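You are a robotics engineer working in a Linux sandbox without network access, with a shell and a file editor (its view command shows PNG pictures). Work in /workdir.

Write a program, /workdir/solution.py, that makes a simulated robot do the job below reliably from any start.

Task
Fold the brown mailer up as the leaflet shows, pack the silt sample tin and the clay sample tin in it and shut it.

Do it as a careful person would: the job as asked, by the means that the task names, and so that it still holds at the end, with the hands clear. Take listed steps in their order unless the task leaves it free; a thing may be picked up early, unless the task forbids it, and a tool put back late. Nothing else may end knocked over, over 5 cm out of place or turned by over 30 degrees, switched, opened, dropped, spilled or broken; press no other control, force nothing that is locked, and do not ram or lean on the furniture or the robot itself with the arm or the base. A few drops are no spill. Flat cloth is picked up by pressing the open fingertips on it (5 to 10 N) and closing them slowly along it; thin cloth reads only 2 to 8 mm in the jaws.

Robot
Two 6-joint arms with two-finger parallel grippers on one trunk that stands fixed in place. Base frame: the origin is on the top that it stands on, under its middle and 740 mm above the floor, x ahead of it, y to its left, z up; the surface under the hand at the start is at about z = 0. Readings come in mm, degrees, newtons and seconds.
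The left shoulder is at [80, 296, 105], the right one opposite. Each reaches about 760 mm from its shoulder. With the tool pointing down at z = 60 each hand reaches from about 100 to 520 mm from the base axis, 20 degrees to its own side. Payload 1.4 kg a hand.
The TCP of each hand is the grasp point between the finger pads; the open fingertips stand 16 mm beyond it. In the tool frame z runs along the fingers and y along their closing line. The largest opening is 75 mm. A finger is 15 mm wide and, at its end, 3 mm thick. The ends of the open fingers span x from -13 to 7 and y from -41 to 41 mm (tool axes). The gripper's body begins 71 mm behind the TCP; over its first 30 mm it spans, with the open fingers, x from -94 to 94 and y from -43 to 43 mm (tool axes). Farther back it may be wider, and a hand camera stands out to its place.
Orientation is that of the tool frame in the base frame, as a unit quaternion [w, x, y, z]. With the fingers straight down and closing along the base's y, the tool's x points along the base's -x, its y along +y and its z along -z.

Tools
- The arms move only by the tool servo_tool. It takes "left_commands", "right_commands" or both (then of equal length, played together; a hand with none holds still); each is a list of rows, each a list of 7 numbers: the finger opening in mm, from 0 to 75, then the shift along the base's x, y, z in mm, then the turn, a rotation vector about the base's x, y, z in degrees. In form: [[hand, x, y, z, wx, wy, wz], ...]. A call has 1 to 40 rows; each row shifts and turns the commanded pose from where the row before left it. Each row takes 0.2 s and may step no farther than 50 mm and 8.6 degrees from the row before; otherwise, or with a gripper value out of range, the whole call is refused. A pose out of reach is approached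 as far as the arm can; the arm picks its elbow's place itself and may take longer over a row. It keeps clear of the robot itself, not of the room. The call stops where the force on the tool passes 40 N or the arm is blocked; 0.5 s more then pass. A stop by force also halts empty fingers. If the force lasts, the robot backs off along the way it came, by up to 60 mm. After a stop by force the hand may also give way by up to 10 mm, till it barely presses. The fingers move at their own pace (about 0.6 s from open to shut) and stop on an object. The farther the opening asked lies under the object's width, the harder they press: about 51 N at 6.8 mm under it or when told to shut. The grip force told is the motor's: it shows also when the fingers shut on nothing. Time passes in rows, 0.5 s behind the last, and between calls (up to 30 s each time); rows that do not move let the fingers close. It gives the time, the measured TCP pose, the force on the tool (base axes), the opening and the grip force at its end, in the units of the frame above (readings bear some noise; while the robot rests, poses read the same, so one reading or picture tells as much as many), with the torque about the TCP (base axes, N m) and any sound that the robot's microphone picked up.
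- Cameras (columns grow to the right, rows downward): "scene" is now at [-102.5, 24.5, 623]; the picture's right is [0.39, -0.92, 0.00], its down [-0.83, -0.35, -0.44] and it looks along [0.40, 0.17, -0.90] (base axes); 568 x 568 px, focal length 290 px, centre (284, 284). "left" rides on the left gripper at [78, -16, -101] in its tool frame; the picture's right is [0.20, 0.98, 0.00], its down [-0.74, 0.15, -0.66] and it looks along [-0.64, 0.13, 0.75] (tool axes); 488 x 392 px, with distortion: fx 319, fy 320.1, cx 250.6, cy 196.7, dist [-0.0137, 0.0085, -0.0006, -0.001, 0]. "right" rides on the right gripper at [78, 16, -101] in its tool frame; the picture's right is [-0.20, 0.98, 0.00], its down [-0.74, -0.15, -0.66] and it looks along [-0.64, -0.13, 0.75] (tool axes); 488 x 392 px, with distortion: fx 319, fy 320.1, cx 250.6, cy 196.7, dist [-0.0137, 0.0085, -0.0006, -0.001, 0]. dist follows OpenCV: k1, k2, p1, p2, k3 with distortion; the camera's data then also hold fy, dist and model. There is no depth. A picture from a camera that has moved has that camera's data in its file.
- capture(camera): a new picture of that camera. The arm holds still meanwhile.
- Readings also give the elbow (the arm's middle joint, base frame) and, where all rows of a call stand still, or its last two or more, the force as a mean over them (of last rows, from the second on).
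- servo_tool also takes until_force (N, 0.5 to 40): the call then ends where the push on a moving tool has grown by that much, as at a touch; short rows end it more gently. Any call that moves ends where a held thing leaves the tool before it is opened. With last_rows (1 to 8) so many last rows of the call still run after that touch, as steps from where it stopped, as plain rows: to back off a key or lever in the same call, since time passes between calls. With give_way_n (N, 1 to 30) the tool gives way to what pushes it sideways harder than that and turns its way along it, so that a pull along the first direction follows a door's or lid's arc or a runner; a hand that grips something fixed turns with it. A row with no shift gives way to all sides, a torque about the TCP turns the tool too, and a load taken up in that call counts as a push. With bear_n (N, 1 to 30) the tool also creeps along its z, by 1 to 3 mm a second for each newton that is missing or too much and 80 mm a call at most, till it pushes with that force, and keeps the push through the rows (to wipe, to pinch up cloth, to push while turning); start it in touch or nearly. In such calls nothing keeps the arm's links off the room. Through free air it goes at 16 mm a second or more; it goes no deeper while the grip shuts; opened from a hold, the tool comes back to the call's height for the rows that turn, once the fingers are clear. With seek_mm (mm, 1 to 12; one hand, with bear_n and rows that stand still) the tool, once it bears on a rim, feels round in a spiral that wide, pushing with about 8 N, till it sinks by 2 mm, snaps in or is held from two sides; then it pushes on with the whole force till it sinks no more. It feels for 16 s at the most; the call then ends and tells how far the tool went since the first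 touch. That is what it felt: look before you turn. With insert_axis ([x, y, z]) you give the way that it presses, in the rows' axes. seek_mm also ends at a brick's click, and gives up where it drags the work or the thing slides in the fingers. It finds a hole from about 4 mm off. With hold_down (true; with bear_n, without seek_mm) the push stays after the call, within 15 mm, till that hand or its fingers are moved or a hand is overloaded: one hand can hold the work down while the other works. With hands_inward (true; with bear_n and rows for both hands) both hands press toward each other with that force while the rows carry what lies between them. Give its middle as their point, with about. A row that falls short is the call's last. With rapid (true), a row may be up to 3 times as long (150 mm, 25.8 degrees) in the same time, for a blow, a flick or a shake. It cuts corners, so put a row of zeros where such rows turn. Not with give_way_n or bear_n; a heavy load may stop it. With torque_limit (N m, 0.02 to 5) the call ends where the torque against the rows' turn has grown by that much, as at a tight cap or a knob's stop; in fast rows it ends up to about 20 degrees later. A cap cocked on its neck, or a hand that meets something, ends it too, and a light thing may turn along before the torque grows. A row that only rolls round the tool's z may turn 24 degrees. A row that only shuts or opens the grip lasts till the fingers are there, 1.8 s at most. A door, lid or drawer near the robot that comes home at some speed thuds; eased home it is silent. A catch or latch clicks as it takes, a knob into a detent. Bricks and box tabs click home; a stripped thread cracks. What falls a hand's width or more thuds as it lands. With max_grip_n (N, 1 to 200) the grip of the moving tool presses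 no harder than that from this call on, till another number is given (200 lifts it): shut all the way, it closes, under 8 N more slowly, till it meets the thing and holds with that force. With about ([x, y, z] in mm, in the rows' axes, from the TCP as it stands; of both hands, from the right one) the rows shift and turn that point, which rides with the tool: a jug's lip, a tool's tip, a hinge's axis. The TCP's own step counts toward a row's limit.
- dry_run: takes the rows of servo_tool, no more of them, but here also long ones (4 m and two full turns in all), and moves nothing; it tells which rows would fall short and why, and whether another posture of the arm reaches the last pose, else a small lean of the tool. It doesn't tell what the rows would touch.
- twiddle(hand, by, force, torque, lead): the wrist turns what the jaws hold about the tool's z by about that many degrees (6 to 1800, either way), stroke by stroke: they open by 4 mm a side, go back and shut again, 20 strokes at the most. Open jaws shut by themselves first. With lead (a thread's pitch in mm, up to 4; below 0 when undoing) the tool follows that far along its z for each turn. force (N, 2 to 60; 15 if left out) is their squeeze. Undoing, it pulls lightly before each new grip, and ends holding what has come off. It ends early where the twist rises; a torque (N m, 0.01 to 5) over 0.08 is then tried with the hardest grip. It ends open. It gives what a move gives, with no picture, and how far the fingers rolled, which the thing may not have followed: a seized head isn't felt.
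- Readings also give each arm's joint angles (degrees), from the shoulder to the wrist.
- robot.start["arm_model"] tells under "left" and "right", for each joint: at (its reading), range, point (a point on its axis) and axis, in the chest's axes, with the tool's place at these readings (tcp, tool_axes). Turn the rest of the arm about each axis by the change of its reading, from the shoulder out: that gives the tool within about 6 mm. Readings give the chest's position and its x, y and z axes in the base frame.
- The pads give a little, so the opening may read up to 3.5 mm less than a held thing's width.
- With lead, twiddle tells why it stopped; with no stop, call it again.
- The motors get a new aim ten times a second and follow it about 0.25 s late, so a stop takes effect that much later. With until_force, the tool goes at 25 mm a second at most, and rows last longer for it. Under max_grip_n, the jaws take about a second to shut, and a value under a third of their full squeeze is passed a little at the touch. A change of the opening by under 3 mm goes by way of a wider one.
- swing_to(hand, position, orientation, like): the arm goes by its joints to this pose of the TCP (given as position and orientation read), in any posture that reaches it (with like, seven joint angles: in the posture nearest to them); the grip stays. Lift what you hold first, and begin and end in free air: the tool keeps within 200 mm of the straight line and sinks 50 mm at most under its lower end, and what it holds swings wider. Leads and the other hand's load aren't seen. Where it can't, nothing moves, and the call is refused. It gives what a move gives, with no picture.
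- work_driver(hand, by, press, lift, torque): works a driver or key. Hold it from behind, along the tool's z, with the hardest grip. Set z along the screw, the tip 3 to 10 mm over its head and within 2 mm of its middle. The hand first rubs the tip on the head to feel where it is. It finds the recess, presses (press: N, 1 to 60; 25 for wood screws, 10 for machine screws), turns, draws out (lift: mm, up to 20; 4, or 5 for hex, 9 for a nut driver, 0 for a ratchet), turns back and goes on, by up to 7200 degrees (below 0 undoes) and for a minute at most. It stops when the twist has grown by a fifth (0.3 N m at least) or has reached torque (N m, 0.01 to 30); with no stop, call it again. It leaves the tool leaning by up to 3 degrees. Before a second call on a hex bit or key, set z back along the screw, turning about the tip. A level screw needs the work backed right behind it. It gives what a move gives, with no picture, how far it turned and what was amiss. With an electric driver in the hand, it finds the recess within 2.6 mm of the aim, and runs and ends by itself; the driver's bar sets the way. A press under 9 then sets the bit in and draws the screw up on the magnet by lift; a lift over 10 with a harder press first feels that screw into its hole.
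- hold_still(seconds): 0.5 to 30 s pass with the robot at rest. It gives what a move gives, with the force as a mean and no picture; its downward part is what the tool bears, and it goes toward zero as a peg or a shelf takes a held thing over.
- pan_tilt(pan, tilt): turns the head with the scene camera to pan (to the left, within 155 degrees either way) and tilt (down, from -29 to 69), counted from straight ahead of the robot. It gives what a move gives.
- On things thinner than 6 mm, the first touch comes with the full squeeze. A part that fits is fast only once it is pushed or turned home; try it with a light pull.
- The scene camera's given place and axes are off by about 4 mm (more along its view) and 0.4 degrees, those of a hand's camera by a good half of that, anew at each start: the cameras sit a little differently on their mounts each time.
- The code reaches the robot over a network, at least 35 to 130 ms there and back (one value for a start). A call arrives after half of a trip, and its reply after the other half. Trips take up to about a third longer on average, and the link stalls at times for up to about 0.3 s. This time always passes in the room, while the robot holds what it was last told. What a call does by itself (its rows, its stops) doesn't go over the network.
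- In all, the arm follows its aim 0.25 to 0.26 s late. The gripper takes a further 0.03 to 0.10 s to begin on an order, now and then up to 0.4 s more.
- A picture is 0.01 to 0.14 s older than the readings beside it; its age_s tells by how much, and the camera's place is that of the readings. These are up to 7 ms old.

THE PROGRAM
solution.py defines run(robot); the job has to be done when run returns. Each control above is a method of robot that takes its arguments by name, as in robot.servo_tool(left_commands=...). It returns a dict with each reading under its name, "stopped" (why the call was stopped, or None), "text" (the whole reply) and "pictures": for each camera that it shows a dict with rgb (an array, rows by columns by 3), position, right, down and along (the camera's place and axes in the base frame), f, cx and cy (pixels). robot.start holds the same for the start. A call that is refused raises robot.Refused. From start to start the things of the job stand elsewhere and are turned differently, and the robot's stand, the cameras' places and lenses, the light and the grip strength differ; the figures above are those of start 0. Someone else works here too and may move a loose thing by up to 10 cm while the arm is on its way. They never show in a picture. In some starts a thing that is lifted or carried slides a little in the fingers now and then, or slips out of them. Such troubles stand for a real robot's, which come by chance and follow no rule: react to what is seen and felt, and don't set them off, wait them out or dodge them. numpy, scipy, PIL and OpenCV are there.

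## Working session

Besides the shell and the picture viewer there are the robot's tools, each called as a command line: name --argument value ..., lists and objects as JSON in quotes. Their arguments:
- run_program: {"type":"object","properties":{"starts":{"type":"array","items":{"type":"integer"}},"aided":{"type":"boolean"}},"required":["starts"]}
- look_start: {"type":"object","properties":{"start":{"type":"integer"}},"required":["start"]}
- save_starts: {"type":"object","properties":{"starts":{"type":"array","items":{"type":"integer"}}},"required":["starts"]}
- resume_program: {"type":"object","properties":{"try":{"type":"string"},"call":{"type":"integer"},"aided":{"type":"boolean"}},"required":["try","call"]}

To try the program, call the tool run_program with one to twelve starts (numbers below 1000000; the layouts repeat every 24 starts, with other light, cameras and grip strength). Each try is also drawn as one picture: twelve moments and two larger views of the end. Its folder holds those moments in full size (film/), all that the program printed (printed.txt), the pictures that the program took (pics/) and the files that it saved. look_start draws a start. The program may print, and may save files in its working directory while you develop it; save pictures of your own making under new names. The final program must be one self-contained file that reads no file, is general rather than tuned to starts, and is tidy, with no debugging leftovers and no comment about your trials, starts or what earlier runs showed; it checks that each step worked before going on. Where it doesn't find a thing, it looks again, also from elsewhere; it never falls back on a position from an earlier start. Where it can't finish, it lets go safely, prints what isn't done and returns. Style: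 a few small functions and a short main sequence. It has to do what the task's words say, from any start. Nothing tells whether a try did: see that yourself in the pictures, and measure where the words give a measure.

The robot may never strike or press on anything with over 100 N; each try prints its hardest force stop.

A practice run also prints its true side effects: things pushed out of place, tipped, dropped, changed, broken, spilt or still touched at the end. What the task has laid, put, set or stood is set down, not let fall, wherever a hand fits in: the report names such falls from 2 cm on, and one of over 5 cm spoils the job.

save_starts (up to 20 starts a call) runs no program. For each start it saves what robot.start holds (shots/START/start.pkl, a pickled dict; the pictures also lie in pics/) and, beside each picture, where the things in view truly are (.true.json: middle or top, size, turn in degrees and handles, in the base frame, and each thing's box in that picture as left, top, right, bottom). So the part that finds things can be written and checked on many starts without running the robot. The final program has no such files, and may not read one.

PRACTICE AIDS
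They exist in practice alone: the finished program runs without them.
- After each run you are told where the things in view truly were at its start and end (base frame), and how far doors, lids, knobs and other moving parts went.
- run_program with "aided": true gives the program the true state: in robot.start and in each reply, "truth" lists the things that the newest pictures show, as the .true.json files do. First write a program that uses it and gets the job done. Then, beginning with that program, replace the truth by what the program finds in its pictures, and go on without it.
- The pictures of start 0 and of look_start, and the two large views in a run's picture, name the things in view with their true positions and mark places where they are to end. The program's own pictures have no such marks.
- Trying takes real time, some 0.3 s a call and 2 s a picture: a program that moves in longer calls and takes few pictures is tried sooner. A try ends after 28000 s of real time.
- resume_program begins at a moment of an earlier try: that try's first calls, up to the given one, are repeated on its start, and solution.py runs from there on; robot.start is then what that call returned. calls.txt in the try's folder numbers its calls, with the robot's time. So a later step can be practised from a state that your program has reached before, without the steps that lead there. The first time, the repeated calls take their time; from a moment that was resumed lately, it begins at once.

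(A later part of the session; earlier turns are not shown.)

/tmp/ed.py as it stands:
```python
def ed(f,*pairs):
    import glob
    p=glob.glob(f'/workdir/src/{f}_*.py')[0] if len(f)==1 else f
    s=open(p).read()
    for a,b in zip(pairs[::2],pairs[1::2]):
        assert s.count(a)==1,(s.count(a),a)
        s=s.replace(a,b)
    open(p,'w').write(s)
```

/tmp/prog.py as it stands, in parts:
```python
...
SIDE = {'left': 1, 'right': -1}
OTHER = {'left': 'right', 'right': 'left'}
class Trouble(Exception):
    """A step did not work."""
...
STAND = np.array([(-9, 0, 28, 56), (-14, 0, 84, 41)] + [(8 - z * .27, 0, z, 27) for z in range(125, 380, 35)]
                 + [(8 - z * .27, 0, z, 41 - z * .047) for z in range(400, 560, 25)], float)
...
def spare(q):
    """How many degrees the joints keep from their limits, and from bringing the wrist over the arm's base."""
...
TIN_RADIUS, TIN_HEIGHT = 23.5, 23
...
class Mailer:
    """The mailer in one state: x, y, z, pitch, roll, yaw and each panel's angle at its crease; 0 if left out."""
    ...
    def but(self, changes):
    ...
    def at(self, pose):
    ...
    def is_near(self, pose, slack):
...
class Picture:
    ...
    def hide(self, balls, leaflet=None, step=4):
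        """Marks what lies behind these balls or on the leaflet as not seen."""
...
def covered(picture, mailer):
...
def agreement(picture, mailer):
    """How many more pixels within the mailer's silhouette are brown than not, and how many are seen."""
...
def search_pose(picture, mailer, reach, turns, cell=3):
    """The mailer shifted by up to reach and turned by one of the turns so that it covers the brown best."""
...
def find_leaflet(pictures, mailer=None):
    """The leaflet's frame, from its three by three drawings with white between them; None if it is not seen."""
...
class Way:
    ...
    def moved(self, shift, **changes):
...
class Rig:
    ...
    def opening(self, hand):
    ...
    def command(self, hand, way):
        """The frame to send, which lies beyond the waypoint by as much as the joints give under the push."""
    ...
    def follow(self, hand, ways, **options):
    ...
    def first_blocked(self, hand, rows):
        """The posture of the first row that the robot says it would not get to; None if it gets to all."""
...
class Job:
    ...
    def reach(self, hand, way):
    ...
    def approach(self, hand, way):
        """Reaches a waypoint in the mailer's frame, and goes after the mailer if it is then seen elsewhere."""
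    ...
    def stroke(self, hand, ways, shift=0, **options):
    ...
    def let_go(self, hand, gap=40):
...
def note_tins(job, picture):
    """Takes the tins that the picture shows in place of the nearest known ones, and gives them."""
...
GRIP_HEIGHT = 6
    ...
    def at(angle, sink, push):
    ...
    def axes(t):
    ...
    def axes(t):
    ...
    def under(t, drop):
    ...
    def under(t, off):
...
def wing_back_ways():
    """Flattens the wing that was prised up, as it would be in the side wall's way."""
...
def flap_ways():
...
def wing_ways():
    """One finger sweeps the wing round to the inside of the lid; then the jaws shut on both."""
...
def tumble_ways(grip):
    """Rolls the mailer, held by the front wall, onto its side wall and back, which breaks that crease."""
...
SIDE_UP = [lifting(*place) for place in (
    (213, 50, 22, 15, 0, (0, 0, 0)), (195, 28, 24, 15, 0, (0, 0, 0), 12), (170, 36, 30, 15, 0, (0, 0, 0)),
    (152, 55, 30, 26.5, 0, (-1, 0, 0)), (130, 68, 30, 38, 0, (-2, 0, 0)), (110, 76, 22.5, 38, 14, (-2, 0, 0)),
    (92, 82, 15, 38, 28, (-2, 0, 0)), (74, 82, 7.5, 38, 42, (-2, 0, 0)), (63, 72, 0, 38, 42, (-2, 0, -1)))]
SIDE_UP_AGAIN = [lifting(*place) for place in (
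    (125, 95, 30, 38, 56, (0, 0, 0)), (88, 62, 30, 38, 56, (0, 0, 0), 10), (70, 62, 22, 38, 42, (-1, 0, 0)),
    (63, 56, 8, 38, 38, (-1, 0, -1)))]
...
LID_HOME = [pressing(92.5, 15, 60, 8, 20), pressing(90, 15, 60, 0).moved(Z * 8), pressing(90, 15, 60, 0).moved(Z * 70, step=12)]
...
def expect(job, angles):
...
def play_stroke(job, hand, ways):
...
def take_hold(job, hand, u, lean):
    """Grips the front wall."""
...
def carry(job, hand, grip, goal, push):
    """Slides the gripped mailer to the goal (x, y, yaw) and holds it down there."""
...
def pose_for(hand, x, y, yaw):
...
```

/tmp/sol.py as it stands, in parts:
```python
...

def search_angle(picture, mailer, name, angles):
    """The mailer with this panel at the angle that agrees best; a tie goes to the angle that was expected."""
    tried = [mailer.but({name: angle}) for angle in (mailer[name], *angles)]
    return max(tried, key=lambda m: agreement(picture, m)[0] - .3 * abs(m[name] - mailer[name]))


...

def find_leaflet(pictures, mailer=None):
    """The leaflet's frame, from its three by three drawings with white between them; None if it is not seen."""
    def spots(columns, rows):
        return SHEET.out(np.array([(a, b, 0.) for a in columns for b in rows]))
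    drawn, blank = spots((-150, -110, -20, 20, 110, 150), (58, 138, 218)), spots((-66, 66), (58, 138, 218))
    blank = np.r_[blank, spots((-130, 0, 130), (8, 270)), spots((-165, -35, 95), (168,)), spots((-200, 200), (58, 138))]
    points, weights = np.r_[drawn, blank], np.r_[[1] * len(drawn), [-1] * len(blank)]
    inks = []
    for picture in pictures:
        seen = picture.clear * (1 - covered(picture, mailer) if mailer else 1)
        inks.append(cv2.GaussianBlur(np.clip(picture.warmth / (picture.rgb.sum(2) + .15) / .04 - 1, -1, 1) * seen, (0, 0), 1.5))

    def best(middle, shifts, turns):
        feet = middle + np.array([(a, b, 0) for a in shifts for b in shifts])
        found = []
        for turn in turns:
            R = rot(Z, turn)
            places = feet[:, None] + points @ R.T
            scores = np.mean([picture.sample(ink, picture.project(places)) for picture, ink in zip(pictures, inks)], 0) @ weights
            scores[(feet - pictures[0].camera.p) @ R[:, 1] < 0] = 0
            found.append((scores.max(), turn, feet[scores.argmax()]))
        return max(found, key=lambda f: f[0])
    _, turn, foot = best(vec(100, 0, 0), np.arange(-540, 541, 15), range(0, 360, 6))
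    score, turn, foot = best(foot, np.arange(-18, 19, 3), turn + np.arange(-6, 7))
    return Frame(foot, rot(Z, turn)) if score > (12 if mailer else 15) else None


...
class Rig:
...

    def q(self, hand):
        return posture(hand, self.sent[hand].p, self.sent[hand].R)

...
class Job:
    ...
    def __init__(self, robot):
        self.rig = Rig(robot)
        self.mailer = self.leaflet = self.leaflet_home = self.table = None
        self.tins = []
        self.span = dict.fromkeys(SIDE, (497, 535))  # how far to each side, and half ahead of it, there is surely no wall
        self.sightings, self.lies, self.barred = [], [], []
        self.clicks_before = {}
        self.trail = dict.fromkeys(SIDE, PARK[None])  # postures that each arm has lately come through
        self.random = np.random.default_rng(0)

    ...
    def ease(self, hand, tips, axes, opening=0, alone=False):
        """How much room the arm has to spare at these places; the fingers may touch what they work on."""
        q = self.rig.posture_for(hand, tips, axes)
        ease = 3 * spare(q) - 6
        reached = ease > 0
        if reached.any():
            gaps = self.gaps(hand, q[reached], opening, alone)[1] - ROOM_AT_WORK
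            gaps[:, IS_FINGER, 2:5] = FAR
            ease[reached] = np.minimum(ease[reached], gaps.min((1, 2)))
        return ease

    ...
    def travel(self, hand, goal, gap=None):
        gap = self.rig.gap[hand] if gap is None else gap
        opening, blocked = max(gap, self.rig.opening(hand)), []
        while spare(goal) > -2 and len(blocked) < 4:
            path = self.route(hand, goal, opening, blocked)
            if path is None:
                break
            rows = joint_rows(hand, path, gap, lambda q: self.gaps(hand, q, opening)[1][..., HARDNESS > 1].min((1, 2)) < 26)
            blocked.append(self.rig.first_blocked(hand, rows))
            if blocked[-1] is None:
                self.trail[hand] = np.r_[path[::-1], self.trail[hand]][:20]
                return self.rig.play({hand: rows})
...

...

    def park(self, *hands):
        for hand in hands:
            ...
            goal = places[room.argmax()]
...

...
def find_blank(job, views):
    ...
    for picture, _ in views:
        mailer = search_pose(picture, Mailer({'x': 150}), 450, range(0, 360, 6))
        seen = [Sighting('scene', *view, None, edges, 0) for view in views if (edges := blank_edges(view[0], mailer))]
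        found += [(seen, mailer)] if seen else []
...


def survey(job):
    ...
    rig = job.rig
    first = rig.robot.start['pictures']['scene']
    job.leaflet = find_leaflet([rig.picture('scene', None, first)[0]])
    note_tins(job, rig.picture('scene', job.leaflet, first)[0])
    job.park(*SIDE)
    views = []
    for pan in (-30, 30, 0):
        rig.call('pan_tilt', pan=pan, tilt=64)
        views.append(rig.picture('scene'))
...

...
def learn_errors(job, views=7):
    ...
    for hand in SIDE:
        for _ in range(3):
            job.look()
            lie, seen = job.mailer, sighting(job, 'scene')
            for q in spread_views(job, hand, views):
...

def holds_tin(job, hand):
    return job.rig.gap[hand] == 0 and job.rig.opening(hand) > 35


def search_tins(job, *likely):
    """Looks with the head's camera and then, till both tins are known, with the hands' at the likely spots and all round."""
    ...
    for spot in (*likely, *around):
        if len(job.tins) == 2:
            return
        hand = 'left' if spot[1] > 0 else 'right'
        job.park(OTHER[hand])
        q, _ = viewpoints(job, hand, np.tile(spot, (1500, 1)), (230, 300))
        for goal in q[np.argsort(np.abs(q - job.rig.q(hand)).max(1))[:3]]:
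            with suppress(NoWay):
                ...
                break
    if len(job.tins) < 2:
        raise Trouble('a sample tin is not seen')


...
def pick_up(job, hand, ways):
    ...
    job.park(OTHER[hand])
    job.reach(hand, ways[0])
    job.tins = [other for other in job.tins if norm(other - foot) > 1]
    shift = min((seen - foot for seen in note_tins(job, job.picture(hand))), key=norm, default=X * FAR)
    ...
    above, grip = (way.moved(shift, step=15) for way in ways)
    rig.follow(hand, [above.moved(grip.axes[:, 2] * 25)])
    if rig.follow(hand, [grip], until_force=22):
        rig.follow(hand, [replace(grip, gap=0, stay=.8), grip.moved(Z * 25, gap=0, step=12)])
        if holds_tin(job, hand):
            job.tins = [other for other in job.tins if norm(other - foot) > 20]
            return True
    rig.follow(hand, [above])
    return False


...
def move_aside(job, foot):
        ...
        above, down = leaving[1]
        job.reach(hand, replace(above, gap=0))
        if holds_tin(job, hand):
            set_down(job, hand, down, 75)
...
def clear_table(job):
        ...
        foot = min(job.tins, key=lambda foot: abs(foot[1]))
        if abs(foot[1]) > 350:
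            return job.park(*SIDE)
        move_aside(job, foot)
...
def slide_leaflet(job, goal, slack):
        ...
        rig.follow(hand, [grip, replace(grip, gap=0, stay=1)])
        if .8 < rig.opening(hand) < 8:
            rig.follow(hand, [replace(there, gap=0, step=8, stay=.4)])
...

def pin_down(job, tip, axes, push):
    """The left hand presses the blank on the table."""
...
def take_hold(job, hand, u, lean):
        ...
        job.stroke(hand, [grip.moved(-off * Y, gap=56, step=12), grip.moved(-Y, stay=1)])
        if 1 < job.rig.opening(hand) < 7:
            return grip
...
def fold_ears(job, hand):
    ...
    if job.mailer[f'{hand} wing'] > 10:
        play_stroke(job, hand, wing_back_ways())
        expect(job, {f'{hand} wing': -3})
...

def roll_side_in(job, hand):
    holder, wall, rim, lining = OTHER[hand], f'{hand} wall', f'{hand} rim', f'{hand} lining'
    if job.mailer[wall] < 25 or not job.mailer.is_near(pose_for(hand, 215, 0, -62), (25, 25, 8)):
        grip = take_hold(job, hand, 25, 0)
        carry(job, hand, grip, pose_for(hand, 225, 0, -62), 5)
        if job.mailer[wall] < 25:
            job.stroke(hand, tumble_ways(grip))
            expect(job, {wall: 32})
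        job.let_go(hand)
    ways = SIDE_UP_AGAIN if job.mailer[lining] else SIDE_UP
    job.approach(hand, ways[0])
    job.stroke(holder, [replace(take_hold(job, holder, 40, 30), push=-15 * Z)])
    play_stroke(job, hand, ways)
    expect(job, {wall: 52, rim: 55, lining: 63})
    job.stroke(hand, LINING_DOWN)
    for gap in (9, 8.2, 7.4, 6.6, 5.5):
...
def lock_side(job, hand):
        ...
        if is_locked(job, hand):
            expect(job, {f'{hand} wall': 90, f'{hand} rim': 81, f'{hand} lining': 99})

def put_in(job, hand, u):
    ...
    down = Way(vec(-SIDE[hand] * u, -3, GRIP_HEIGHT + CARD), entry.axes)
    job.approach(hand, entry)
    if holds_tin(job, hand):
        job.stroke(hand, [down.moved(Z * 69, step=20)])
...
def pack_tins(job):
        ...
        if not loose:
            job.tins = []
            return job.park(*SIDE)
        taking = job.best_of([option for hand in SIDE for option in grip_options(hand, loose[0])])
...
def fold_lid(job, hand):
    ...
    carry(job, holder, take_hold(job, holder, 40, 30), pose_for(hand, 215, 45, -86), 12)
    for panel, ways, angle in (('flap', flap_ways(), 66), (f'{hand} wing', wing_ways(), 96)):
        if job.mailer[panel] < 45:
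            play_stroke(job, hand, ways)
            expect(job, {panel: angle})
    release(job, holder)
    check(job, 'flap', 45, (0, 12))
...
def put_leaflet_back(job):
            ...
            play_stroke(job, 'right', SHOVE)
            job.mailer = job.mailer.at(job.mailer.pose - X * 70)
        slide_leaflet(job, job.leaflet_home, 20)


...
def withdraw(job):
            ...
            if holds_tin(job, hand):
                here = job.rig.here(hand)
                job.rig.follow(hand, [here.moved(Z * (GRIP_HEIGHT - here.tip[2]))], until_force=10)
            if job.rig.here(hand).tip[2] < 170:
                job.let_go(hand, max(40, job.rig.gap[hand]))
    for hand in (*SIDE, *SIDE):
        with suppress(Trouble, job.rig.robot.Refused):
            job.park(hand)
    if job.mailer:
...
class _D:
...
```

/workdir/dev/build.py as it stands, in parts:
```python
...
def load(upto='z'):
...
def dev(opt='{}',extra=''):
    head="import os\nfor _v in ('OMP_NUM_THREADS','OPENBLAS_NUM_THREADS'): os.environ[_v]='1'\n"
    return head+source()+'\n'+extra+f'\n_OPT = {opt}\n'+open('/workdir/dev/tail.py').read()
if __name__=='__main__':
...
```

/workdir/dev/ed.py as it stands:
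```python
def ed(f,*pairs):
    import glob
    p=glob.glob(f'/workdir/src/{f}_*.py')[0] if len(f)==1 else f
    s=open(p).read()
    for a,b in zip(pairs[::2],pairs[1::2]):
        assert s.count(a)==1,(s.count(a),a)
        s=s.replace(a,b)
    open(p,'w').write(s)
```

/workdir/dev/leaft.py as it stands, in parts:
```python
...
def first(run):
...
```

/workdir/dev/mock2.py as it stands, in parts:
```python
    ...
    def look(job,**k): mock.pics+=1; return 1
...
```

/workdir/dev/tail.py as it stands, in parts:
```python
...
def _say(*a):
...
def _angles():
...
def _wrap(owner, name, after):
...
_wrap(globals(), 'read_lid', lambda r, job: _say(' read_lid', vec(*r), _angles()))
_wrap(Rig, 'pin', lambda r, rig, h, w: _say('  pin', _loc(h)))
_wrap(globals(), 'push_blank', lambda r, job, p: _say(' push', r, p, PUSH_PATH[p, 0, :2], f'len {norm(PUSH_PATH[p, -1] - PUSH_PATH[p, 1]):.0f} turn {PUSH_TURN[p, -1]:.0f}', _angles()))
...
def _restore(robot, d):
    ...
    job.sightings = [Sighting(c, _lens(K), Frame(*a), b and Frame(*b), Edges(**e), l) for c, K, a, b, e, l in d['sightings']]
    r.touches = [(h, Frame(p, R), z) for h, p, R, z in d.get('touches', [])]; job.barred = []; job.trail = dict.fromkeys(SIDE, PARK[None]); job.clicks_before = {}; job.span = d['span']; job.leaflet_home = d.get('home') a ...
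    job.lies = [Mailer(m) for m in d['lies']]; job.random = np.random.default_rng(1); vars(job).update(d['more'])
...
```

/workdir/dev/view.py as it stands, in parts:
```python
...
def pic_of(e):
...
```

```bash
cd /workdir/dev; cat > wg2.py <<'E'
import sys,pickle,glob
for s in sys.argv[1:]:
    L=pickle.load(open(f'/workdir/runs/{s}/log.pkl','rb'))
    o=[]
    for e in L:
        if e['name']=='hold_still' and ('play_stroke<fold_ears' in e['where'] or 'fold_lid' in e['where']):
            o.append((e['n'],e['where'].split('<')[2][:9],e['state']['right_finger_gap'],e['state']['left_finger_gap']))
    print(s,o)
E
python3 wg2.py $(ls ../runs | grep -E '^09[015]_' ); grep -n "back\b\|wing" /workdir/runs/095_start120/trace.txt | sed -n 1,0p; awk '$1>=372 && $1<=406' /workdir/runs/095_start120/trace.txt | cut -c1-220
```

```text
090_start88 [(473, 'fold_ears', 2.0, 2.4)]
091_start100 [(478, 'fold_ears', 2.1, 2.4), (660, 'fold_lid', 2.0, 2.5), (669, 'fold_lid', 11.8, 2.5), (688, 'fold_lid', 2.5, 12.0)]
091_start101 [(510, 'fold_ears', 2.2, 2.3), (678, 'fold_lid', 2.0, 2.4), (684, 'fold_lid', 12.0, 2.4), (703, 'fold_lid', 2.4, 11.9)]
091_start103 [(440, 'fold_ears', 2.1, 2.5), (630, 'fold_lid', 2.1, 2.5), (636, 'fold_lid', 12.0, 2.3), (655, 'fold_lid', 2.3, 12.0)]
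091_start104 [(597, 'fold_ears', 2.0, 2.2), (766, 'fold_lid', 2.0, 2.4), (772, 'fold_lid', 12.0, 2.4), (791, 'fold_lid', 2.4, 12.0)]
091_start105 []
091_start109 []
091_start115 [(538, 'fold_ears', 2.0, 2.3), (708, 'fold_lid', 2.0, 2.3), (714, 'fold_lid', 12.2, 2.3), (733, 'fold_lid', 2.3, 11.9)]
091_start117 [(418, 'fold_ears', 1.9, 2.2), (592, 'fold_lid', 1.9, 2.5), (601, 'fold_lid', 12.4, 2.5), (620, 'fold_lid', 2.5, 12.1), (640, 'fold_lid', 2.2, 12.1)]
091_start118 [(560, 'fold_ears', 2.1, 2.4), (738, 'fold_lid', 2.1, 2.4), (744, 'fold_lid', 11.5, 2.4), (763, 'fold_lid', 2.4, 11.5)]
091_start97 [(474, 'fold_ears', 2.2, 2.5), (644, 'fold_lid', 2.2, 2.5), (650, 'fold_lid', 12.1, 2.5), (669, 'fold_lid', 2.5, 11.8)]
091_start98 [(379, 'fold_ears', 2.0, 2.5), (547, 'fold_lid', 2.0, 2.5), (556, 'fold_lid', 11.2, 2.5), (575, 'fold_lid', 2.5, 12.5)]
091_start99 []
095_start120 [(397, 'fold_ears', 0.0, 2.6)]
095_start123 [(505, 'fold_ears', 2.1, 2.3)]
095_start125 [(487, 'fold_ears', 2.0, 2.3), (695, 'fold_lid', 2.0, 2.3), (704, 'fold_lid', 11.6, 2.3), (723, 'fold_lid', 2.3, 11.9)]
095_start126 [(388, 'fold_ears', 1.9, 2.6), (556, 'fold_lid', 1.9, 2.6), (562, 'fold_lid', 12.2, 2.6), (581, 'fold_lid', 2.2, 11.8)]
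095_start128 [(476, 'fold_ears', 2.0, 2.3), (644, 'fold_lid', 2.0, 2.3), (653, 'fold_lid', 11.6, 2.3), (672, 'fold_lid', 2.3, 12.5)]
095_start129 [(508, 'fold_ears', 2.2, 2.2), (675, 'fold_lid', 2.2, 2.5), (681, 'fold_lid', 11.9, 2.5), (700, 'fold_lid', 2.2, 12.2)]
095_start131 [(388, 'fold_ears', 2.2, 2.4)]
095_start133 [(478, 'fold_ears', 2.1, 2.6), (647, 'fold_lid', 2.1, 2.3), (656, 'fold_lid', 12.2, 2.3), (675, 'fold_lid', 2.3, 11.7)]
095_start136 [(406, 'fold_ears', 2.0, 2.3), (579, 'fold_lid', 2.0, 2.6), (585, 'fold_lid', 12.2, 2.6), (604, 'fold_lid', 2.3, 12.5)]
095_start139 []
095_start141 [(468, 'fold_ears', 2.0, 2.5), (636, 'fold_lid', 2.0, 2.5), (645, 'fold_lid', 12.5, 2.5), (664, 'fold_lid', 2.5, 12.5)]
095_start142 [(464, 'fold_ears', 2.0, 2.4), (647, 'fold_lid', 2.0, 2.4), (653, 'fold_lid', 12.2, 2.4), (672, 'fold_lid', 2.4, 11.6)]
53:203   look 1.00 err [-2.5  1.4 -0.2]   approach<pin_down<prise_wing<lift_lid<pe
373   look 0.90 err [-3.4  1.9  0.5] back 97  approach<play_stroke<push_ear<fold_ears<
374  stroke play_stroke<push_ear<fold_ears r [86.2 17.6 24.6] F[-0.7 -1.9  0.9] g0.0 front=91 back=86 lfea=-38 lbea=-37 rfea=-37 rbea=90 rwi=20 @186,27,-92
375  stroke push_ear<fold_ears<persist r [121.3  31.5  49.8] F[-0.4 -0.3  2.5] g0.0 front=90 back=87 lfea=-38 lbea=-37 rfea=-37 rbea=47 rwi=20 @186,27,-92
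375  ear front=90 back=87 lfea=-38 lbea=-37 rfea=-37 rbea=47 rwi=20 @186,27,-92
378  stroke carry<fold_ears<persist l [-43.7 -56.3  27.3] F[  0.6   1.4 -14.3] g2.5 front=91 back=87 lfea=-38 lbea=-37 rfea=-37 rbea=47 rwi=20 @226,32,-92
379   look 0.97 err [-4.2  2.  -0.1] back 97  carry<fold_ears<persist
382   look 0.97 err [-4.2  1.9 -0.1] back 97  approach<play_stroke<push_ear<fold_ears<
384  stroke play_stroke<push_ear<fold_ears r [54.6 37.4 30.3] F[-0.7  0.7  0. ] g0.0 front=91 back=80 lfea=-38 lbea=-37 rfea=-37 rbea=152 rwi=20 @226,32,-92
385  stroke push_ear<fold_ears<persist r [106.9  19.8  57.1] F[0.1 1.1 1.7] g0.0 front=91 back=80 lfea=-38 lbea=-37 rfea=-37 rbea=90 rwi=20 @226,32,-92
385  ear front=91 back=80 lfea=-38 lbea=-37 rfea=-37 rbea=90 rwi=20 @226,32,-92
388   look 0.97 err [-5.   1.7 -0.2] back 74  approach<play_stroke<push_ear<fold_ears<
390  stroke play_stroke<push_ear<fold_ears r [ 76.7 -39.9  24.1] F[-5.7 -1.6  1.8] g0.0 front=91 back=80 lfea=-38 lbea=-37 rfea=145 rbea=90 rwi=20 @224,32,-94
391  stroke push_ear<fold_ears<persist r [110.9 -28.7  57. ] F[-0.   0.9  1.5] g0.0 front=91 back=80 lfea=-38 lbea=-37 rfea=86 rbea=90 rwi=20 @224,32,-94
391  ear front=91 back=80 lfea=-38 lbea=-37 rfea=86 rbea=90 rwi=20 @224,32,-94
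392   look 1.00 err [-3.7  1.5  0.9] back 84  straighten<fold_ears<persist
395   look 0.99 err [-3.9  1.2 -0.2] back 84  approach<play_stroke<fold_ears<persist
398  stroke play_stroke<fold_ears<persist r [138.2  53.4 157.3] F[0.8 0.2 1. ] g24.0 front=92 back=80 lid=-6 lfea=-38 lbea=-36 rfea=86 rbea=90 rwi=25 @224,40,-89
404   look 0.88 err [-3.2  1.9  0. ] back 84 {'right back ear': 92} check<fold_ears<persist
405   look 0.89 err [-3.2  1.9  0. ] back 84 {'right front ear': 90} check<fold_ears<persist
405 == done 9 clock 704 cpu 4 front=92 back=80 lid=-6 lfea=-38 lbea=-36 rfea=86 rbea=90 rwi=25 @223,40,-89
405 == 10 folding the left ears
```

```bash
cd /workdir/dev; cat > wl.py <<'E'
import sys; from view import *
for s in sys.argv[1:]:
    L=load(s); last=None
    for n,e in L.items():
        if e['name']=='capture' and 'scene' in e['cams'] and 'look<approach<roll_side_in' in e['where'] and 'file' in e:
            m=Mailer((L.get(n+1) or e)['mailer']); T=e['known']
            h='right' if m['yaw']>-90 else 'left'
            pic=pic_of(e); w,r,l=(f'{h} {k}' for k in ('wall','rim','lining'))
            hyp=[(0,0,0),(14,0,0),(24,0,0),(32,0,0),(40,0,0),(52,0,0),(40,20,25),(52,55,63)]
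            sc=[agreement(pic,m.but(dict(zip((w,r,l),a))))[0] for a in hyp]
            print(s,n,h,[round(T[f'{h} {k}']['now']) for k in ('outer wall','wall top','inner wall')],np.round(np.array(sc)-max(sc)).astype(int), hyp[np.argmax(sc)])
E
python3 wl.py $(ls ../runs | grep -E '^09[015]_' )
```

```text
091_start100 539 right [32, 0, 0] [-417 -177  -56    0  -25 -227 -358 -785] (32, 0, 0)
091_start100 542 right [32, 0, 0] [-413 -173  -51    0  -24 -223 -355 -780] (32, 0, 0)
091_start100 581 left [32, 0, 1] [-415 -178  -49    0  -41 -233 -367 -822] (32, 0, 0)
091_start101 571 right [31, 0, 0] [-360 -148  -35    0  -49 -239 -362 -762] (32, 0, 0)
091_start101 606 left [32, 0, 1] [-377 -159  -33    0  -34 -221 -356 -783] (32, 0, 0)
091_start103 520 right [31, 0, 0] [-340 -117  -15    0  -36 -208 -330 -715] (32, 0, 0)
091_start103 557 left [32, 0, 1] [-335 -121  -18    0  -14 -187 -314 -696] (32, 0, 0)
091_start104 658 right [32, 0, 0] [-314 -139  -45    0  -28 -177 -283 -588] (32, 0, 0)
091_start104 694 left [32, 0, 1] [-311 -142  -45    0  -24 -181 -281 -594] (32, 0, 0)
091_start115 599 right [32, 0, 0] [-502 -224  -41    0  -36 -272 -443 -955] (32, 0, 0)
091_start115 635 left [32, 0, 1] [-523 -239  -66    0  -46 -301 -464 -980] (32, 0, 0)
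091_start117 482 right [32, 0, 0] [-336 -163  -52    0  -53 -218 -315 -632] (32, 0, 0)
091_start117 521 left [32, 0, 1] [-332 -149  -49    0  -63 -225 -327 -638] (32, 0, 0)
091_start118 621 right [33, 0, 0] [-262 -111  -27    0  -18 -150 -243 -533] (32, 0, 0)
091_start118 657 left [32, 0, 0] [-297 -119  -33    0  -29 -163 -257 -558] (32, 0, 0)
091_start97 535 right [32, 0, 0] [-273 -100  -19    0  -18 -150 -247 -546] (32, 0, 0)
091_start97 570 left [31, 0, 0] [-272 -112  -21    0  -21 -154 -261 -571] (32, 0, 0)
091_start98 440 right [32, 0, 0] [-379 -169  -50    0  -47 -231 -351 -727] (32, 0, 0)
091_start98 476 left [32, 0, 1] [-366 -170  -52    0  -51 -236 -345 -716] (32, 0, 0)
095_start120 458 right [32, 0, 0] [ -505  -222   -63     0   -59  -312  -486 -1000] (32, 0, 0)
095_start120 498 right [52, 33, 72] [-818 -862 -857 -839 -804 -735 -636    0] (52, 55, 63)
095_start120 534 right [53, 33, 73] [-797 -833 -833 -827 -802 -735 -646    0] (52, 55, 63)
095_start120 556 right [30, 17, 71] [-625 -443 -322 -237 -154    0 -182 -639] (52, 0, 0)
095_start120 563 right [34, 16, 67] [-508 -518 -463 -398 -307  -80    0  -68] (40, 20, 25)
095_start123 566 right [32, 0, 0] [-532 -260  -85    0  -63 -327 -465 -984] (32, 0, 0)
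095_start123 602 left [32, 0, 1] [ -526  -264   -87     0   -78  -339  -497 -1011] (32, 0, 0)
095_start125 548 right [32, 1, 0] [-281 -105  -20    0  -28 -166 -252 -547] (32, 0, 0)
095_start125 551 right [32, 1, 0] [-279 -102  -19    0  -27 -165 -251 -546] (32, 0, 0)
095_start125 588 left [32, 0, 1] [-292 -127  -45    0  -31 -171 -267 -577] (32, 0, 0)
095_start126 449 right [32, 0, 0] [-305 -124  -24    0  -38 -193 -297 -631] (32, 0, 0)
095_start126 485 left [32, 0, 1] [-324 -139  -44    0  -24 -176 -296 -644] (32, 0, 0)
095_start128 537 right [32, 0, 0] [-404 -171  -47    0  -25 -207 -343 -779] (32, 0, 0)
095_start128 572 left [32, 0, 1] [-416 -191  -49    0  -31 -254 -387 -822] (32, 0, 0)
095_start129 569 right [29, 1, 1] [-329 -111   -3    0  -17 -197 -306 -690] (32, 0, 0)
095_start129 604 left [32, 0, 1] [-358 -160  -39    0  -28 -216 -334 -714] (32, 0, 0)
095_start131 449 right [32, 0, 0] [-345 -153  -48    0  -45 -230 -326 -684] (32, 0, 0)
095_start131 484 left [3, -3, -2] [   0 -110 -185 -236 -259 -285 -287 -526] (0, 0, 0)
095_start131 532 left [14, -1, -1] [-100    0  -34  -79 -120 -212 -215 -467] (14, 0, 0)
095_start131 554 left [14, -1, -1] [-102    0  -19  -59 -102 -194 -202 -452] (14, 0, 0)
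095_start131 576 left [14, -1, -1] [-103    0  -28  -71 -113 -204 -210 -466] (14, 0, 0)
095_start131 598 left [14, -1, -1] [-105    0  -30  -72 -114 -204 -212 -464] (14, 0, 0)
095_start133 539 right [32, 0, 0] [-409 -160  -36    0  -44 -251 -379 -829] (32, 0, 0)
095_start133 576 left [32, 0, 1] [-433 -191  -47    0  -75 -290 -434 -893] (32, 0, 0)
095_start136 467 right [33, 0, 0] [-379 -176  -50    0  -61 -275 -375 -779] (32, 0, 0)
095_start136 503 left [31, 0, 1] [-378 -160  -38    0  -30 -227 -347 -731] (32, 0, 0)
095_start141 529 right [32, 0, 0] [ -482  -207   -46     0   -48  -313  -466 -1012] (32, 0, 0)
095_start141 565 left [32, 0, 1] [ -522  -234   -61     0   -64  -326  -495 -1023] (32, 0, 0)
095_start142 525 right [33, 0, 0] [-507 -249  -77    0  -64 -289 -444 -949] (32, 0, 0)
095_start142 561 left [32, 0, 1] [-467 -207  -62    0  -46 -268 -424 -916] (32, 0, 0)
```

```bash
cd /workdir/dev; cp -r ../src /tmp/src_095; cat > fix96.py <<'E'
from ed import ed
ed('c', "def find_leaflet(pictures, mailer=None):", "def find_leaflet(pictures, mailer):",
   "        seen = picture.clear * (1 - covered(picture, mailer) if mailer else 1)\n", "        seen = picture.clear * (1 - covered(picture, mailer))\n",
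   "if score > (12 if mailer else 15) else None", "if score > 12 else None",
   "def search_angle(picture", '''def spot_blank(picture):
    return search_pose(picture, Mailer({'x': 150}), 450, range(0, 360, 6))


def search_angle(picture''')
ed('d', '''    def q(self, hand):''', '''    def holds_tin(self, hand):
        return self.gap[hand] == 0 and self.opening(hand) > 35

    def holds_card(self, hand):
        return .8 < self.opening(hand) < 8

    def q(self, hand):''')
ed('e', '''        self.trail = dict.fromkeys''', '''        self.refused = {hand: [] for hand in SIDE}  # postures at work that the robot would not take
        self.trail = dict.fromkeys''',
   '''        ease = 3 * spare(q) - 6
''', '''        ease = np.min([3 * spare(q) - 6, *(np.abs(q - other).max(-1) - 16 for other in self.refused[hand])], 0)
''',
   '''        gap = self.rig.gap[hand] if gap is None else gap
''', '''        gap = self.rig.gap[hand] if gap is None or self.rig.holds_tin(hand) else gap
''',
   '''    def park(self, *hands):''', '''    def can_follow(self, hand, ways):
        """Asks the robot whether the arm would get through these waypoints."""
        blocked = self.rig.first_blocked(hand, [(self.rig.command(hand, way), way.gap) for way in ways])
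        self.refused[hand] += [] if blocked is None else [blocked]
        return blocked is None

    def park(self, *hands):''')
ed('f', "        mailer = search_pose(picture, Mailer({'x': 150}), 450, range(0, 360, 6))\n", "        mailer = spot_blank(picture)\n",
   '''    first = rig.robot.start['pictures']['scene']
    job.leaflet = find_leaflet([rig.picture('scene', None, first)[0]])
    note_tins(job, rig.picture('scene', job.leaflet, first)[0])
''', '''    first = rig.picture('scene', None, rig.robot.start['pictures']['scene'])[0]
    job.leaflet = find_leaflet([first], spot_blank(first))
    first.hide(STAND, job.leaflet)
    note_tins(job, first)
''',
   '''def holds_tin(job, hand):
    return job.rig.gap[hand] == 0 and job.rig.opening(hand) > 35


''', '',
   '''        if len(job.tins) == 2:
            return
        hand = 'left' if''', '''        if len(job.tins) == 2:
            break
        hand = 'left' if''',
   '''                break
    if len(job.tins) < 2:
        raise''', '''                break
    job.park(*SIDE)
    if len(job.tins) < 2:
        raise''',
   '''    job.park(OTHER[hand])
    job.reach(hand, ways[0])
    job.tins = [other''', '''    job.reach(hand, ways[0])
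    job.tins = [other''',
   '''    rig.follow(hand, [above.moved(grip.axes[:, 2] * 25)])
    if rig.follow(hand, [grip], until_force=22):
        rig.follow(hand, [replace(grip, gap=0, stay=.8), grip.moved(Z * 25, gap=0, step=12)])
        if holds_tin(job, hand):''', '''    near, lifted = above.moved(grip.axes[:, 2] * 25), grip.moved(Z * 25, gap=0, step=12)
    if not job.can_follow(hand, [near, grip, replace(lifted, gap=2 * TIN_RADIUS)]):
        return False
    rig.follow(hand, [near])
    if rig.follow(hand, [grip], until_force=22):
        rig.follow(hand, [replace(grip, gap=0, stay=.8), lifted])
        if rig.holds_tin(hand):''',
   '''        job.reach(hand, replace(above, gap=0))
        if holds_tin(job, hand):''', '''        job.reach(hand, replace(above, gap=0))
        if job.rig.holds_tin(hand):''',
   '''        if abs(foot[1]) > 350:
            return job.park(*SIDE)''', '''        if abs(foot[1]) > 350:
            return''',
   "        if .8 < rig.opening(hand) < 8:", "        if rig.holds_card(hand):")
ed('h', "        if 1 < job.rig.opening(hand) < 7:", "        if job.rig.holds_card(hand):",
   '''def pin_down(job''', '''def turn_pinched(job, hand, ways):
    """Plays a stroke that pinches a panel at its third waypoint."""
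    play_stroke(job, hand, ways[:3])
    if not job.rig.holds_card(hand):
        job.stroke(hand, [replace(ways[1], stay=.6), replace(ways[0], step=12)])
        raise Trouble('a panel is not felt in the fingers')
    job.stroke(hand, ways[3:])


def pin_down(job''',
   '''    for _ in range(3):
        job.look(back=range(56, 101, 4))
        if job.mailer['back'] > 83:''', '''    for least in (87, 85, 83, 83):
        job.look(back=range(56, 101, 4))
        if job.mailer['back'] > least:''',
   "        play_stroke(job, hand, wing_back_ways())", "        turn_pinched(job, hand, wing_back_ways())",
   '''def roll_side_in(job, hand):
    holder, wall, rim, lining = OTHER[hand], f'{hand} wall', f'{hand} rim', f'{hand} lining'
    if job.mailer[wall] < 25 or not job.mailer.is_near(pose_for(hand, 215, 0, -62), (25, 25, 8)):
        grip = take_hold(job, hand, 25, 0)
        carry(job, hand, grip, pose_for(hand, 225, 0, -62), 5)
        if job.mailer[wall] < 25:
            job.stroke(hand, tumble_ways(grip))
            expect(job, {wall: 32})
        job.let_go(hand)
    ways = SIDE_UP_AGAIN if job.mailer[lining] else SIDE_UP
    job.approach(hand, ways[0])
    job.stroke(holder, [replace(take_hold(job, holder, 40, 30), push=-15 * Z)])
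    play_stroke(job, hand, ways)
    expect(job, {wall: 52, rim: 55, lining: 63})
''', '''def side_angles(hand, *angles):
    return {f'{hand} {panel}': angle for panel, angle in zip(('wall', 'rim', 'lining'), angles)}


def side_up_ways(job, hand):
    return SIDE_UP_AGAIN if job.mailer[f'{hand} lining'] else SIDE_UP


def ready_side(job, hand):
    """Turns this side to the hand, and makes sure that its wall stands up far enough to get a finger under."""
    wall, pose = f'{hand} wall', pose_for(hand, 205, 0, -62)
    if job.mailer[wall] < 20 or not job.mailer.is_near(pose, (25, 25, 8)):
        grip = take_hold(job, hand, 25, 0)
        carry(job, hand, grip, pose, 5)
        if job.mailer[wall] < 20:
            job.stroke(hand, tumble_ways(grip))
            expect(job, {wall: 32})
        job.let_go(hand)
    job.approach(hand, side_up_ways(job, hand)[0])
    picture, states = job.picture('scene'), [(angle, 0, 0) for angle in range(0, 41, 4)] + [(52, 55, 63), (85, 81, 90)]
    job.mailer = max((job.mailer.but(side_angles(hand, *state)) for state in states), key=lambda m: agreement(picture, m)[0])
    if job.mailer[wall] < 20:
        raise Trouble(f'the {hand} side wall does not stay up')


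def roll_side_in(job, hand):
    holder = OTHER[hand]
    ready_side(job, hand)
    job.stroke(holder, [replace(take_hold(job, holder, 40, 30), push=-15 * Z)])
    play_stroke(job, hand, side_up_ways(job, hand))
    expect(job, side_angles(hand, 52, 55, 63))
''',
   "            expect(job, {f'{hand} wall': 90, f'{hand} rim': 81, f'{hand} lining': 99})", "            expect(job, side_angles(hand, 90, 81, 99))",
   '''    job.approach(hand, entry)
    if holds_tin(job, hand):''', '''    job.approach(hand, entry)
    if job.rig.holds_tin(hand):''',
   '''            job.tins = []
            return job.park(*SIDE)''', '''            job.tins = []
            return''',
   '''    for panel, ways, angle in (('flap', flap_ways(), 66), (f'{hand} wing', wing_ways(), 96)):
        if job.mailer[panel] < 45:
            play_stroke(job, hand, ways)
            expect(job, {panel: angle})
''', '''    if job.mailer['flap'] < 45:
        turn_pinched(job, hand, flap_ways())
        expect(job, {'flap': 66})
    if job.mailer[f'{hand} wing'] < 45:
        play_stroke(job, hand, wing_ways())
        expect(job, {f'{hand} wing': 96})
''',
   '''            job.mailer = job.mailer.at(job.mailer.pose - X * 70)
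''', '''            job.mailer = job.mailer.at(job.mailer.pose - X * 70)
            play_stroke(job, 'right', LID_HOME[-1:] + LID_HOME)
''',
   '''            if holds_tin(job, hand):
                here = job.rig.here(hand)
                job.rig.follow(hand, [here.moved(Z * (GRIP_HEIGHT - here.tip[2]))], until_force=10)
            if job.rig.here(hand).tip[2] < 170:
                job.let_go(hand, max(40, job.rig.gap[hand]))
''', '''            here = job.rig.here(hand)
            if job.rig.holds_tin(hand):
                job.rig.follow(hand, [here.moved(Z * (GRIP_HEIGHT - here.tip[2]))], until_force=20)
                job.let_go(hand, 60)
            elif here.tip[2] < 170:
                job.let_go(hand, max(40, here.gap))
''')
ed('/workdir/dev/tail.py', "job.barred = [];", "job.barred = []; job.refused = {h: [] for h in SIDE};",
   "_wrap(Rig, 'pin',", "_wrap(globals(), 'ready_side', lambda r, job, h: _say(' side', [job.mailer[f'{h} {k}'] for k in ('wall', 'rim', 'lining')], _angles()))\n_wrap(Rig, 'pin',")
E
python3 fix96.py; grep -n "holds_tin(job" ../src/*.py; cat mock2.py
```

```text
"""mock: a perfect robot; look() and calibration do nothing; the first picture is the start's"""
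import sys,os,pickle,json,time; sys.path.insert(0,'/workdir/dev'); os.environ['OMP_NUM_THREADS']=os.environ['OPENBLAS_NUM_THREADS']='1'
import build
def make(st,opt='{}',extra=''):
    G={'__name__':'sol'}; import types; M=types.ModuleType('sol'); sys.modules['sol']=M; G=M.__dict__
    src=build.dev(opt,extra); open('/tmp/sol.py','w').write(src); exec(compile(src,'/tmp/sol.py','exec'),G); G['_OPT']['mock']=1; np=G['np']; S=M
    start=pickle.load(open(f'/workdir/shots/{st}/start.pkl','rb')); T={t['name']:t for t in json.load(open(f'/workdir/shots/{st}/pics/000_scene.true.json'))['things']}
    TT={t['name']:t for c in ('left','right','scene') for t in json.load(open(f'/workdir/shots/{st}/pics/000_{c}.true.json'))['things']}
    class Mock:
        class Refused(Exception): pass
        def __init__(s):
            s.start=start; s.t=0; s.g={h:75 for h in S.SIDE}; s.pics=0; s.worst={}
            s.f={h:S.Frame(S.vec(*start[h+'_position']),S.Rotation.from_quat(np.roll(start[h+'_orientation'],-1)).as_matrix()) for h in S.SIDE}
        def reply(s):
            r=dict(text='',stopped=None,clock=s.t)
            for h,f in s.f.items():
                r[h+'_position']=f.p; r[h+'_orientation']=np.roll(S.Rotation.from_matrix(f.R).as_quat(),1); r[h+'_joint angles']=[0]*7; r[h+'_wrist_force']=[0,0,0]
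                r[h+'_finger_gap']=s.g[h] if s.g[h]>0 else 45 if s.held.get(h) else 2.3
            return r
        held={}; tins=[]
        def grab(s,h,g):
            p=S.true_tool(h,s.f[h],S._D.job.rig.errors[h]).out(S.TIP)
            if g==0 and s.g[h]>50:
                n=len(s.tins); s.tins=[t for t in s.tins if S.norm(t-p)>15]; s.held[h]=len(s.tins)<n
            if g>50 and s.held.get(h): s.held[h]=False; s.tins.append(p*[1,1,0])
        def servo_tool(s,**kw):
            rows={h:kw[h+'_commands'] for h in S.SIDE if h+'_commands' in kw}; job=S._D.job
            for h,v in rows.items():
                Q=[]
                for r in np.array(v):
                    assert S.norm(r[1:4])<=50 and S.norm(r[4:])<=8.6 and 0<=r[0]<=75,r; f=s.f[h]; s.f[h]=f=S.Frame(f.p+r[1:4],S.from_rotvec(r[4:])@f.R); s.grab(h,r[0]); s.g[h]=r[0]; Q.append(S.posture(h,f.p,f.R))
                Q=np.array(Q); g=job.gaps(h,Q,s.g[h])[1]; w=S._where()
                if 'travel' not in w: g[:,S.IS_FINGER,2:5]=99; g[:,:,2]=99
                m=np.r_[g.min((0,1)),S.spare(Q).min()]; bad={k:round(x) for k,x,l in zip(('self','other','card','table','tin','leaf','wall','joint'),m,(3,6,3,3,3,10,0,3)) if x<l}
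                c=S.ball_centres(h,Q,s.g[h]); wy=(np.abs(c[...,1])+S.BALL_RADIUS).max()
                pass
                if bad: S._say('  MOCK',h,w[:50],bad)
            s.t+=.6+.2*len(v); return s.reply()
        def hold_still(s,seconds): s.t+=seconds; return s.reply()
        def capture(s,camera): return dict(text='',pictures={camera:start['pictures'][camera]})
        def __getattr__(s,n): return lambda **kw:s.reply()
    mock=Mock()
    def look(job,**k): mock.pics+=1; return 1
    S.Job.look=look
    def survey(job):
        first=job.rig.picture('scene',data=start['pictures']['scene'])[0]; job.leaflet=S.find_leaflet([first])
        t=T['brown mailer']; job.mailer=S.Mailer(dict(x=t['centre'][0],y=t['centre'][1],yaw=t['yaw'])); job.table=S.table_map(first,job.mailer)
        job.tins=[S.vec(*t['centre'][:2],0) for t in (TT['silt sample tin'],TT['clay sample tin'])]; mock.tins=list(job.tins); S.note_tins(job,None); S.widen_span(job,job.mailer.frame.out(S.EDGE_POINT))
        job.park(*S.SIDE)
    def learn(job):
        for h in S.SIDE:
            for q in S.spread_views(job,h,7):
                try: job.travel(h,q); mock.pics+=1
                except S.NoWay: S._say('MOCK view skipped')
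            job.park(h)
    S.STEPS=tuple((n,{'survey':survey,'learn_errors':learn}.get(f.__name__,f),*a) for n,f,*a in S.STEPS)
    _fl=S.find_leaflet; S.find_leaflet=lambda p,m=None:None if S._D.job.mailer else _fl(p)
    S.find_tins=lambda p:list(mock.tins); S.Job.picture=lambda j,c:None
    S.Rig.land=lambda r,h,w:(r.follow(h,[w]),np.zeros(3))[1]; S.Rig.pin=lambda r,h,w:r.follow(h,[w])
    S.Rig.clicks=property(lambda r:S._D.n*2,lambda r,v:None)
    return S,mock
if __name__=='__main__':
    os.makedirs(f'/tmp/w{os.getpid()}',exist_ok=True); os.chdir(f'/tmp/w{os.getpid()}')
    for st in sys.argv[2:]:
        S,mock=make(int(st),sys.argv[1]); t0=time.time(); print('#',st,end=' '); S.run(mock); print('   pics',mock.pics,'cpu',round(time.time()-t0),'pushes',sum(' push ' in l for l in S._D.lines))
        os.rename('trace.txt',f'/tmp/trace{st}.txt')
```

```bash
cd /workdir/dev; python3 - <<'E'
from ed import ed
ed('/workdir/dev/mock2.py', "job.leaflet=S.find_leaflet([first])", "job.leaflet=_fl([first],S.spot_blank(first))",
 "    S.find_tins=lambda", """    S.agreement=lambda p,m:(-sum(abs(m[k]-S._D.job.mailer[k]) for k in m.state),1)
    def read_lid(job): job.approach('right',S.LID_VIEW); return job.mailer['lid'],job.mailer['flap']
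    S.read_lid=read_lid
    S.find_tins=lambda""")
E
(python3 mock2.py "dict()" 22 11 5 3 > /tmp/o1.txt 2>&1 & sleep 2; python3 mock2.py "dict()" 21 19 0 17 > /tmp/o2.txt 2>&1; wait); cat /tmp/o1.txt /tmp/o2.txt | cut -c1-250; for s in 22 11 5 3 21 19 0 17; do echo "# $s"; grep -E "MOCK|no route|TROUBLE" /tmp/trace$s.txt | cut -c1-130 | head -12; done
```

```text
# 22 ALL OK 1061.3999999999996 
   pics 112 cpu 51 pushes 5
# 11 ALL OK 925.6 
   pics 105 cpu 65 pushes 3
# 5 ALL OK 976.1999999999998 
   pics 107 cpu 97 pushes 4
# 3 ALL OK 1031.0 
   pics 115 cpu 128 pushes 8
# 21 ALL OK 1013.9999999999998 
   pics 109 cpu 84 pushes 4
# 19 ALL OK 1025.5999999999995 
   pics 115 cpu 76 pushes 12
# 0 ALL OK 914.0 
   pics 103 cpu 45 pushes 2
# 17 ALL OK 921.9999999999998 
   pics 105 cpu 60 pushes 4
# 22
1   MOCK left servo_tool<travel<park<survey<persist {'wall': -5}
54   MOCK left servo_tool<slide_leaflet<make_room<persist {'leaf': -12}
55   MOCK left servo_tool<slide_leaflet<make_room<persist {'leaf': -46}
56   MOCK left servo_tool<slide_leaflet<make_room<persist {'leaf': -25}
286   MOCK right servo_tool<stroke<roll_side_in<lock_side<persist {'other': 2}
311   MOCK left servo_tool<stroke<roll_side_in<lock_side<persist {'other': 2}
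413   MOCK right servo_tool<stroke<play_stroke<put_leaflet_back<per {'self': -4}
415   MOCK right servo_tool<stroke<play_stroke<put_leaflet_back<per {'self': -1}
421   MOCK left servo_tool<slide_leaflet<put_leaflet_back<persist {'leaf': -12}
422   MOCK left servo_tool<slide_leaflet<put_leaflet_back<persist {'leaf': -11}
423   MOCK left servo_tool<slide_leaflet<put_leaflet_back<persist {'leaf': -25}
# 11
1   MOCK left servo_tool<travel<park<survey<persist {'wall': -66}
4   MOCK right servo_tool<travel<park<survey<persist {'wall': -50}
261   MOCK right servo_tool<stroke<roll_side_in<lock_side<persist {'other': 2}
286   MOCK left servo_tool<stroke<roll_side_in<lock_side<persist {'other': 2}
# 5
54   MOCK left servo_tool<slide_leaflet<make_room<persist {'leaf': -12}
55   MOCK left servo_tool<slide_leaflet<make_room<persist {'leaf': -46}
56   MOCK left servo_tool<slide_leaflet<make_room<persist {'leaf': -25}
276   MOCK right servo_tool<stroke<roll_side_in<lock_side<persist {'other': 2}
301   MOCK left servo_tool<stroke<roll_side_in<lock_side<persist {'other': 2}
388   MOCK left servo_tool<slide_leaflet<put_leaflet_back<persist {'leaf': -12}
389   MOCK left servo_tool<slide_leaflet<put_leaflet_back<persist {'leaf': -10}
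390   MOCK left servo_tool<slide_leaflet<put_leaflet_back<persist {'leaf': -25}
# 3
1   MOCK left servo_tool<travel<park<survey<persist {'wall': -66}
4   MOCK right servo_tool<travel<park<survey<persist {'wall': -66}
293   MOCK right servo_tool<stroke<roll_side_in<lock_side<persist {'other': 2}
318   MOCK left servo_tool<stroke<roll_side_in<lock_side<persist {'other': 2}
# 21
1   MOCK left servo_tool<travel<park<survey<persist {'wall': -5}
54   MOCK left servo_tool<slide_leaflet<make_room<persist {'leaf': -12}
55   MOCK left servo_tool<slide_leaflet<make_room<persist {'leaf': -46}
56   MOCK left servo_tool<slide_leaflet<make_room<persist {'leaf': -25}
275   MOCK right servo_tool<stroke<roll_side_in<lock_side<persist {'other': 2}
300   MOCK left servo_tool<stroke<roll_side_in<lock_side<persist {'other': 2}
389   MOCK right servo_tool<stroke<play_stroke<put_leaflet_back<per {'self': -4}
391   MOCK right servo_tool<stroke<play_stroke<put_leaflet_back<per {'self': -1}
397   MOCK left servo_tool<slide_leaflet<put_leaflet_back<persist {'leaf': -12}
398   MOCK left servo_tool<slide_leaflet<put_leaflet_back<persist {'leaf': -11}
399   MOCK left servo_tool<slide_leaflet<put_leaflet_back<persist {'leaf': -25}
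# 19
1   MOCK left servo_tool<travel<park<survey<persist {'wall': -62}
4   MOCK right servo_tool<travel<park<survey<persist {'wall': -67}
309   MOCK right servo_tool<stroke<roll_side_in<lock_side<persist {'other': 2}
334   MOCK left servo_tool<stroke<roll_side_in<lock_side<persist {'other': 2}
# 0
4   MOCK right servo_tool<travel<park<survey<persist {'wall': -66}
256   MOCK right servo_tool<stroke<roll_side_in<lock_side<persist {'other': 2}
281   MOCK left servo_tool<stroke<roll_side_in<lock_side<persist {'other': 2}
# 17
1   MOCK left servo_tool<travel<park<survey<persist {'wall': -67}
265   MOCK right servo_tool<stroke<roll_side_in<lock_side<persist {'other': 2}
290   MOCK left servo_tool<stroke<roll_side_in<lock_side<persist {'other': 2}
```

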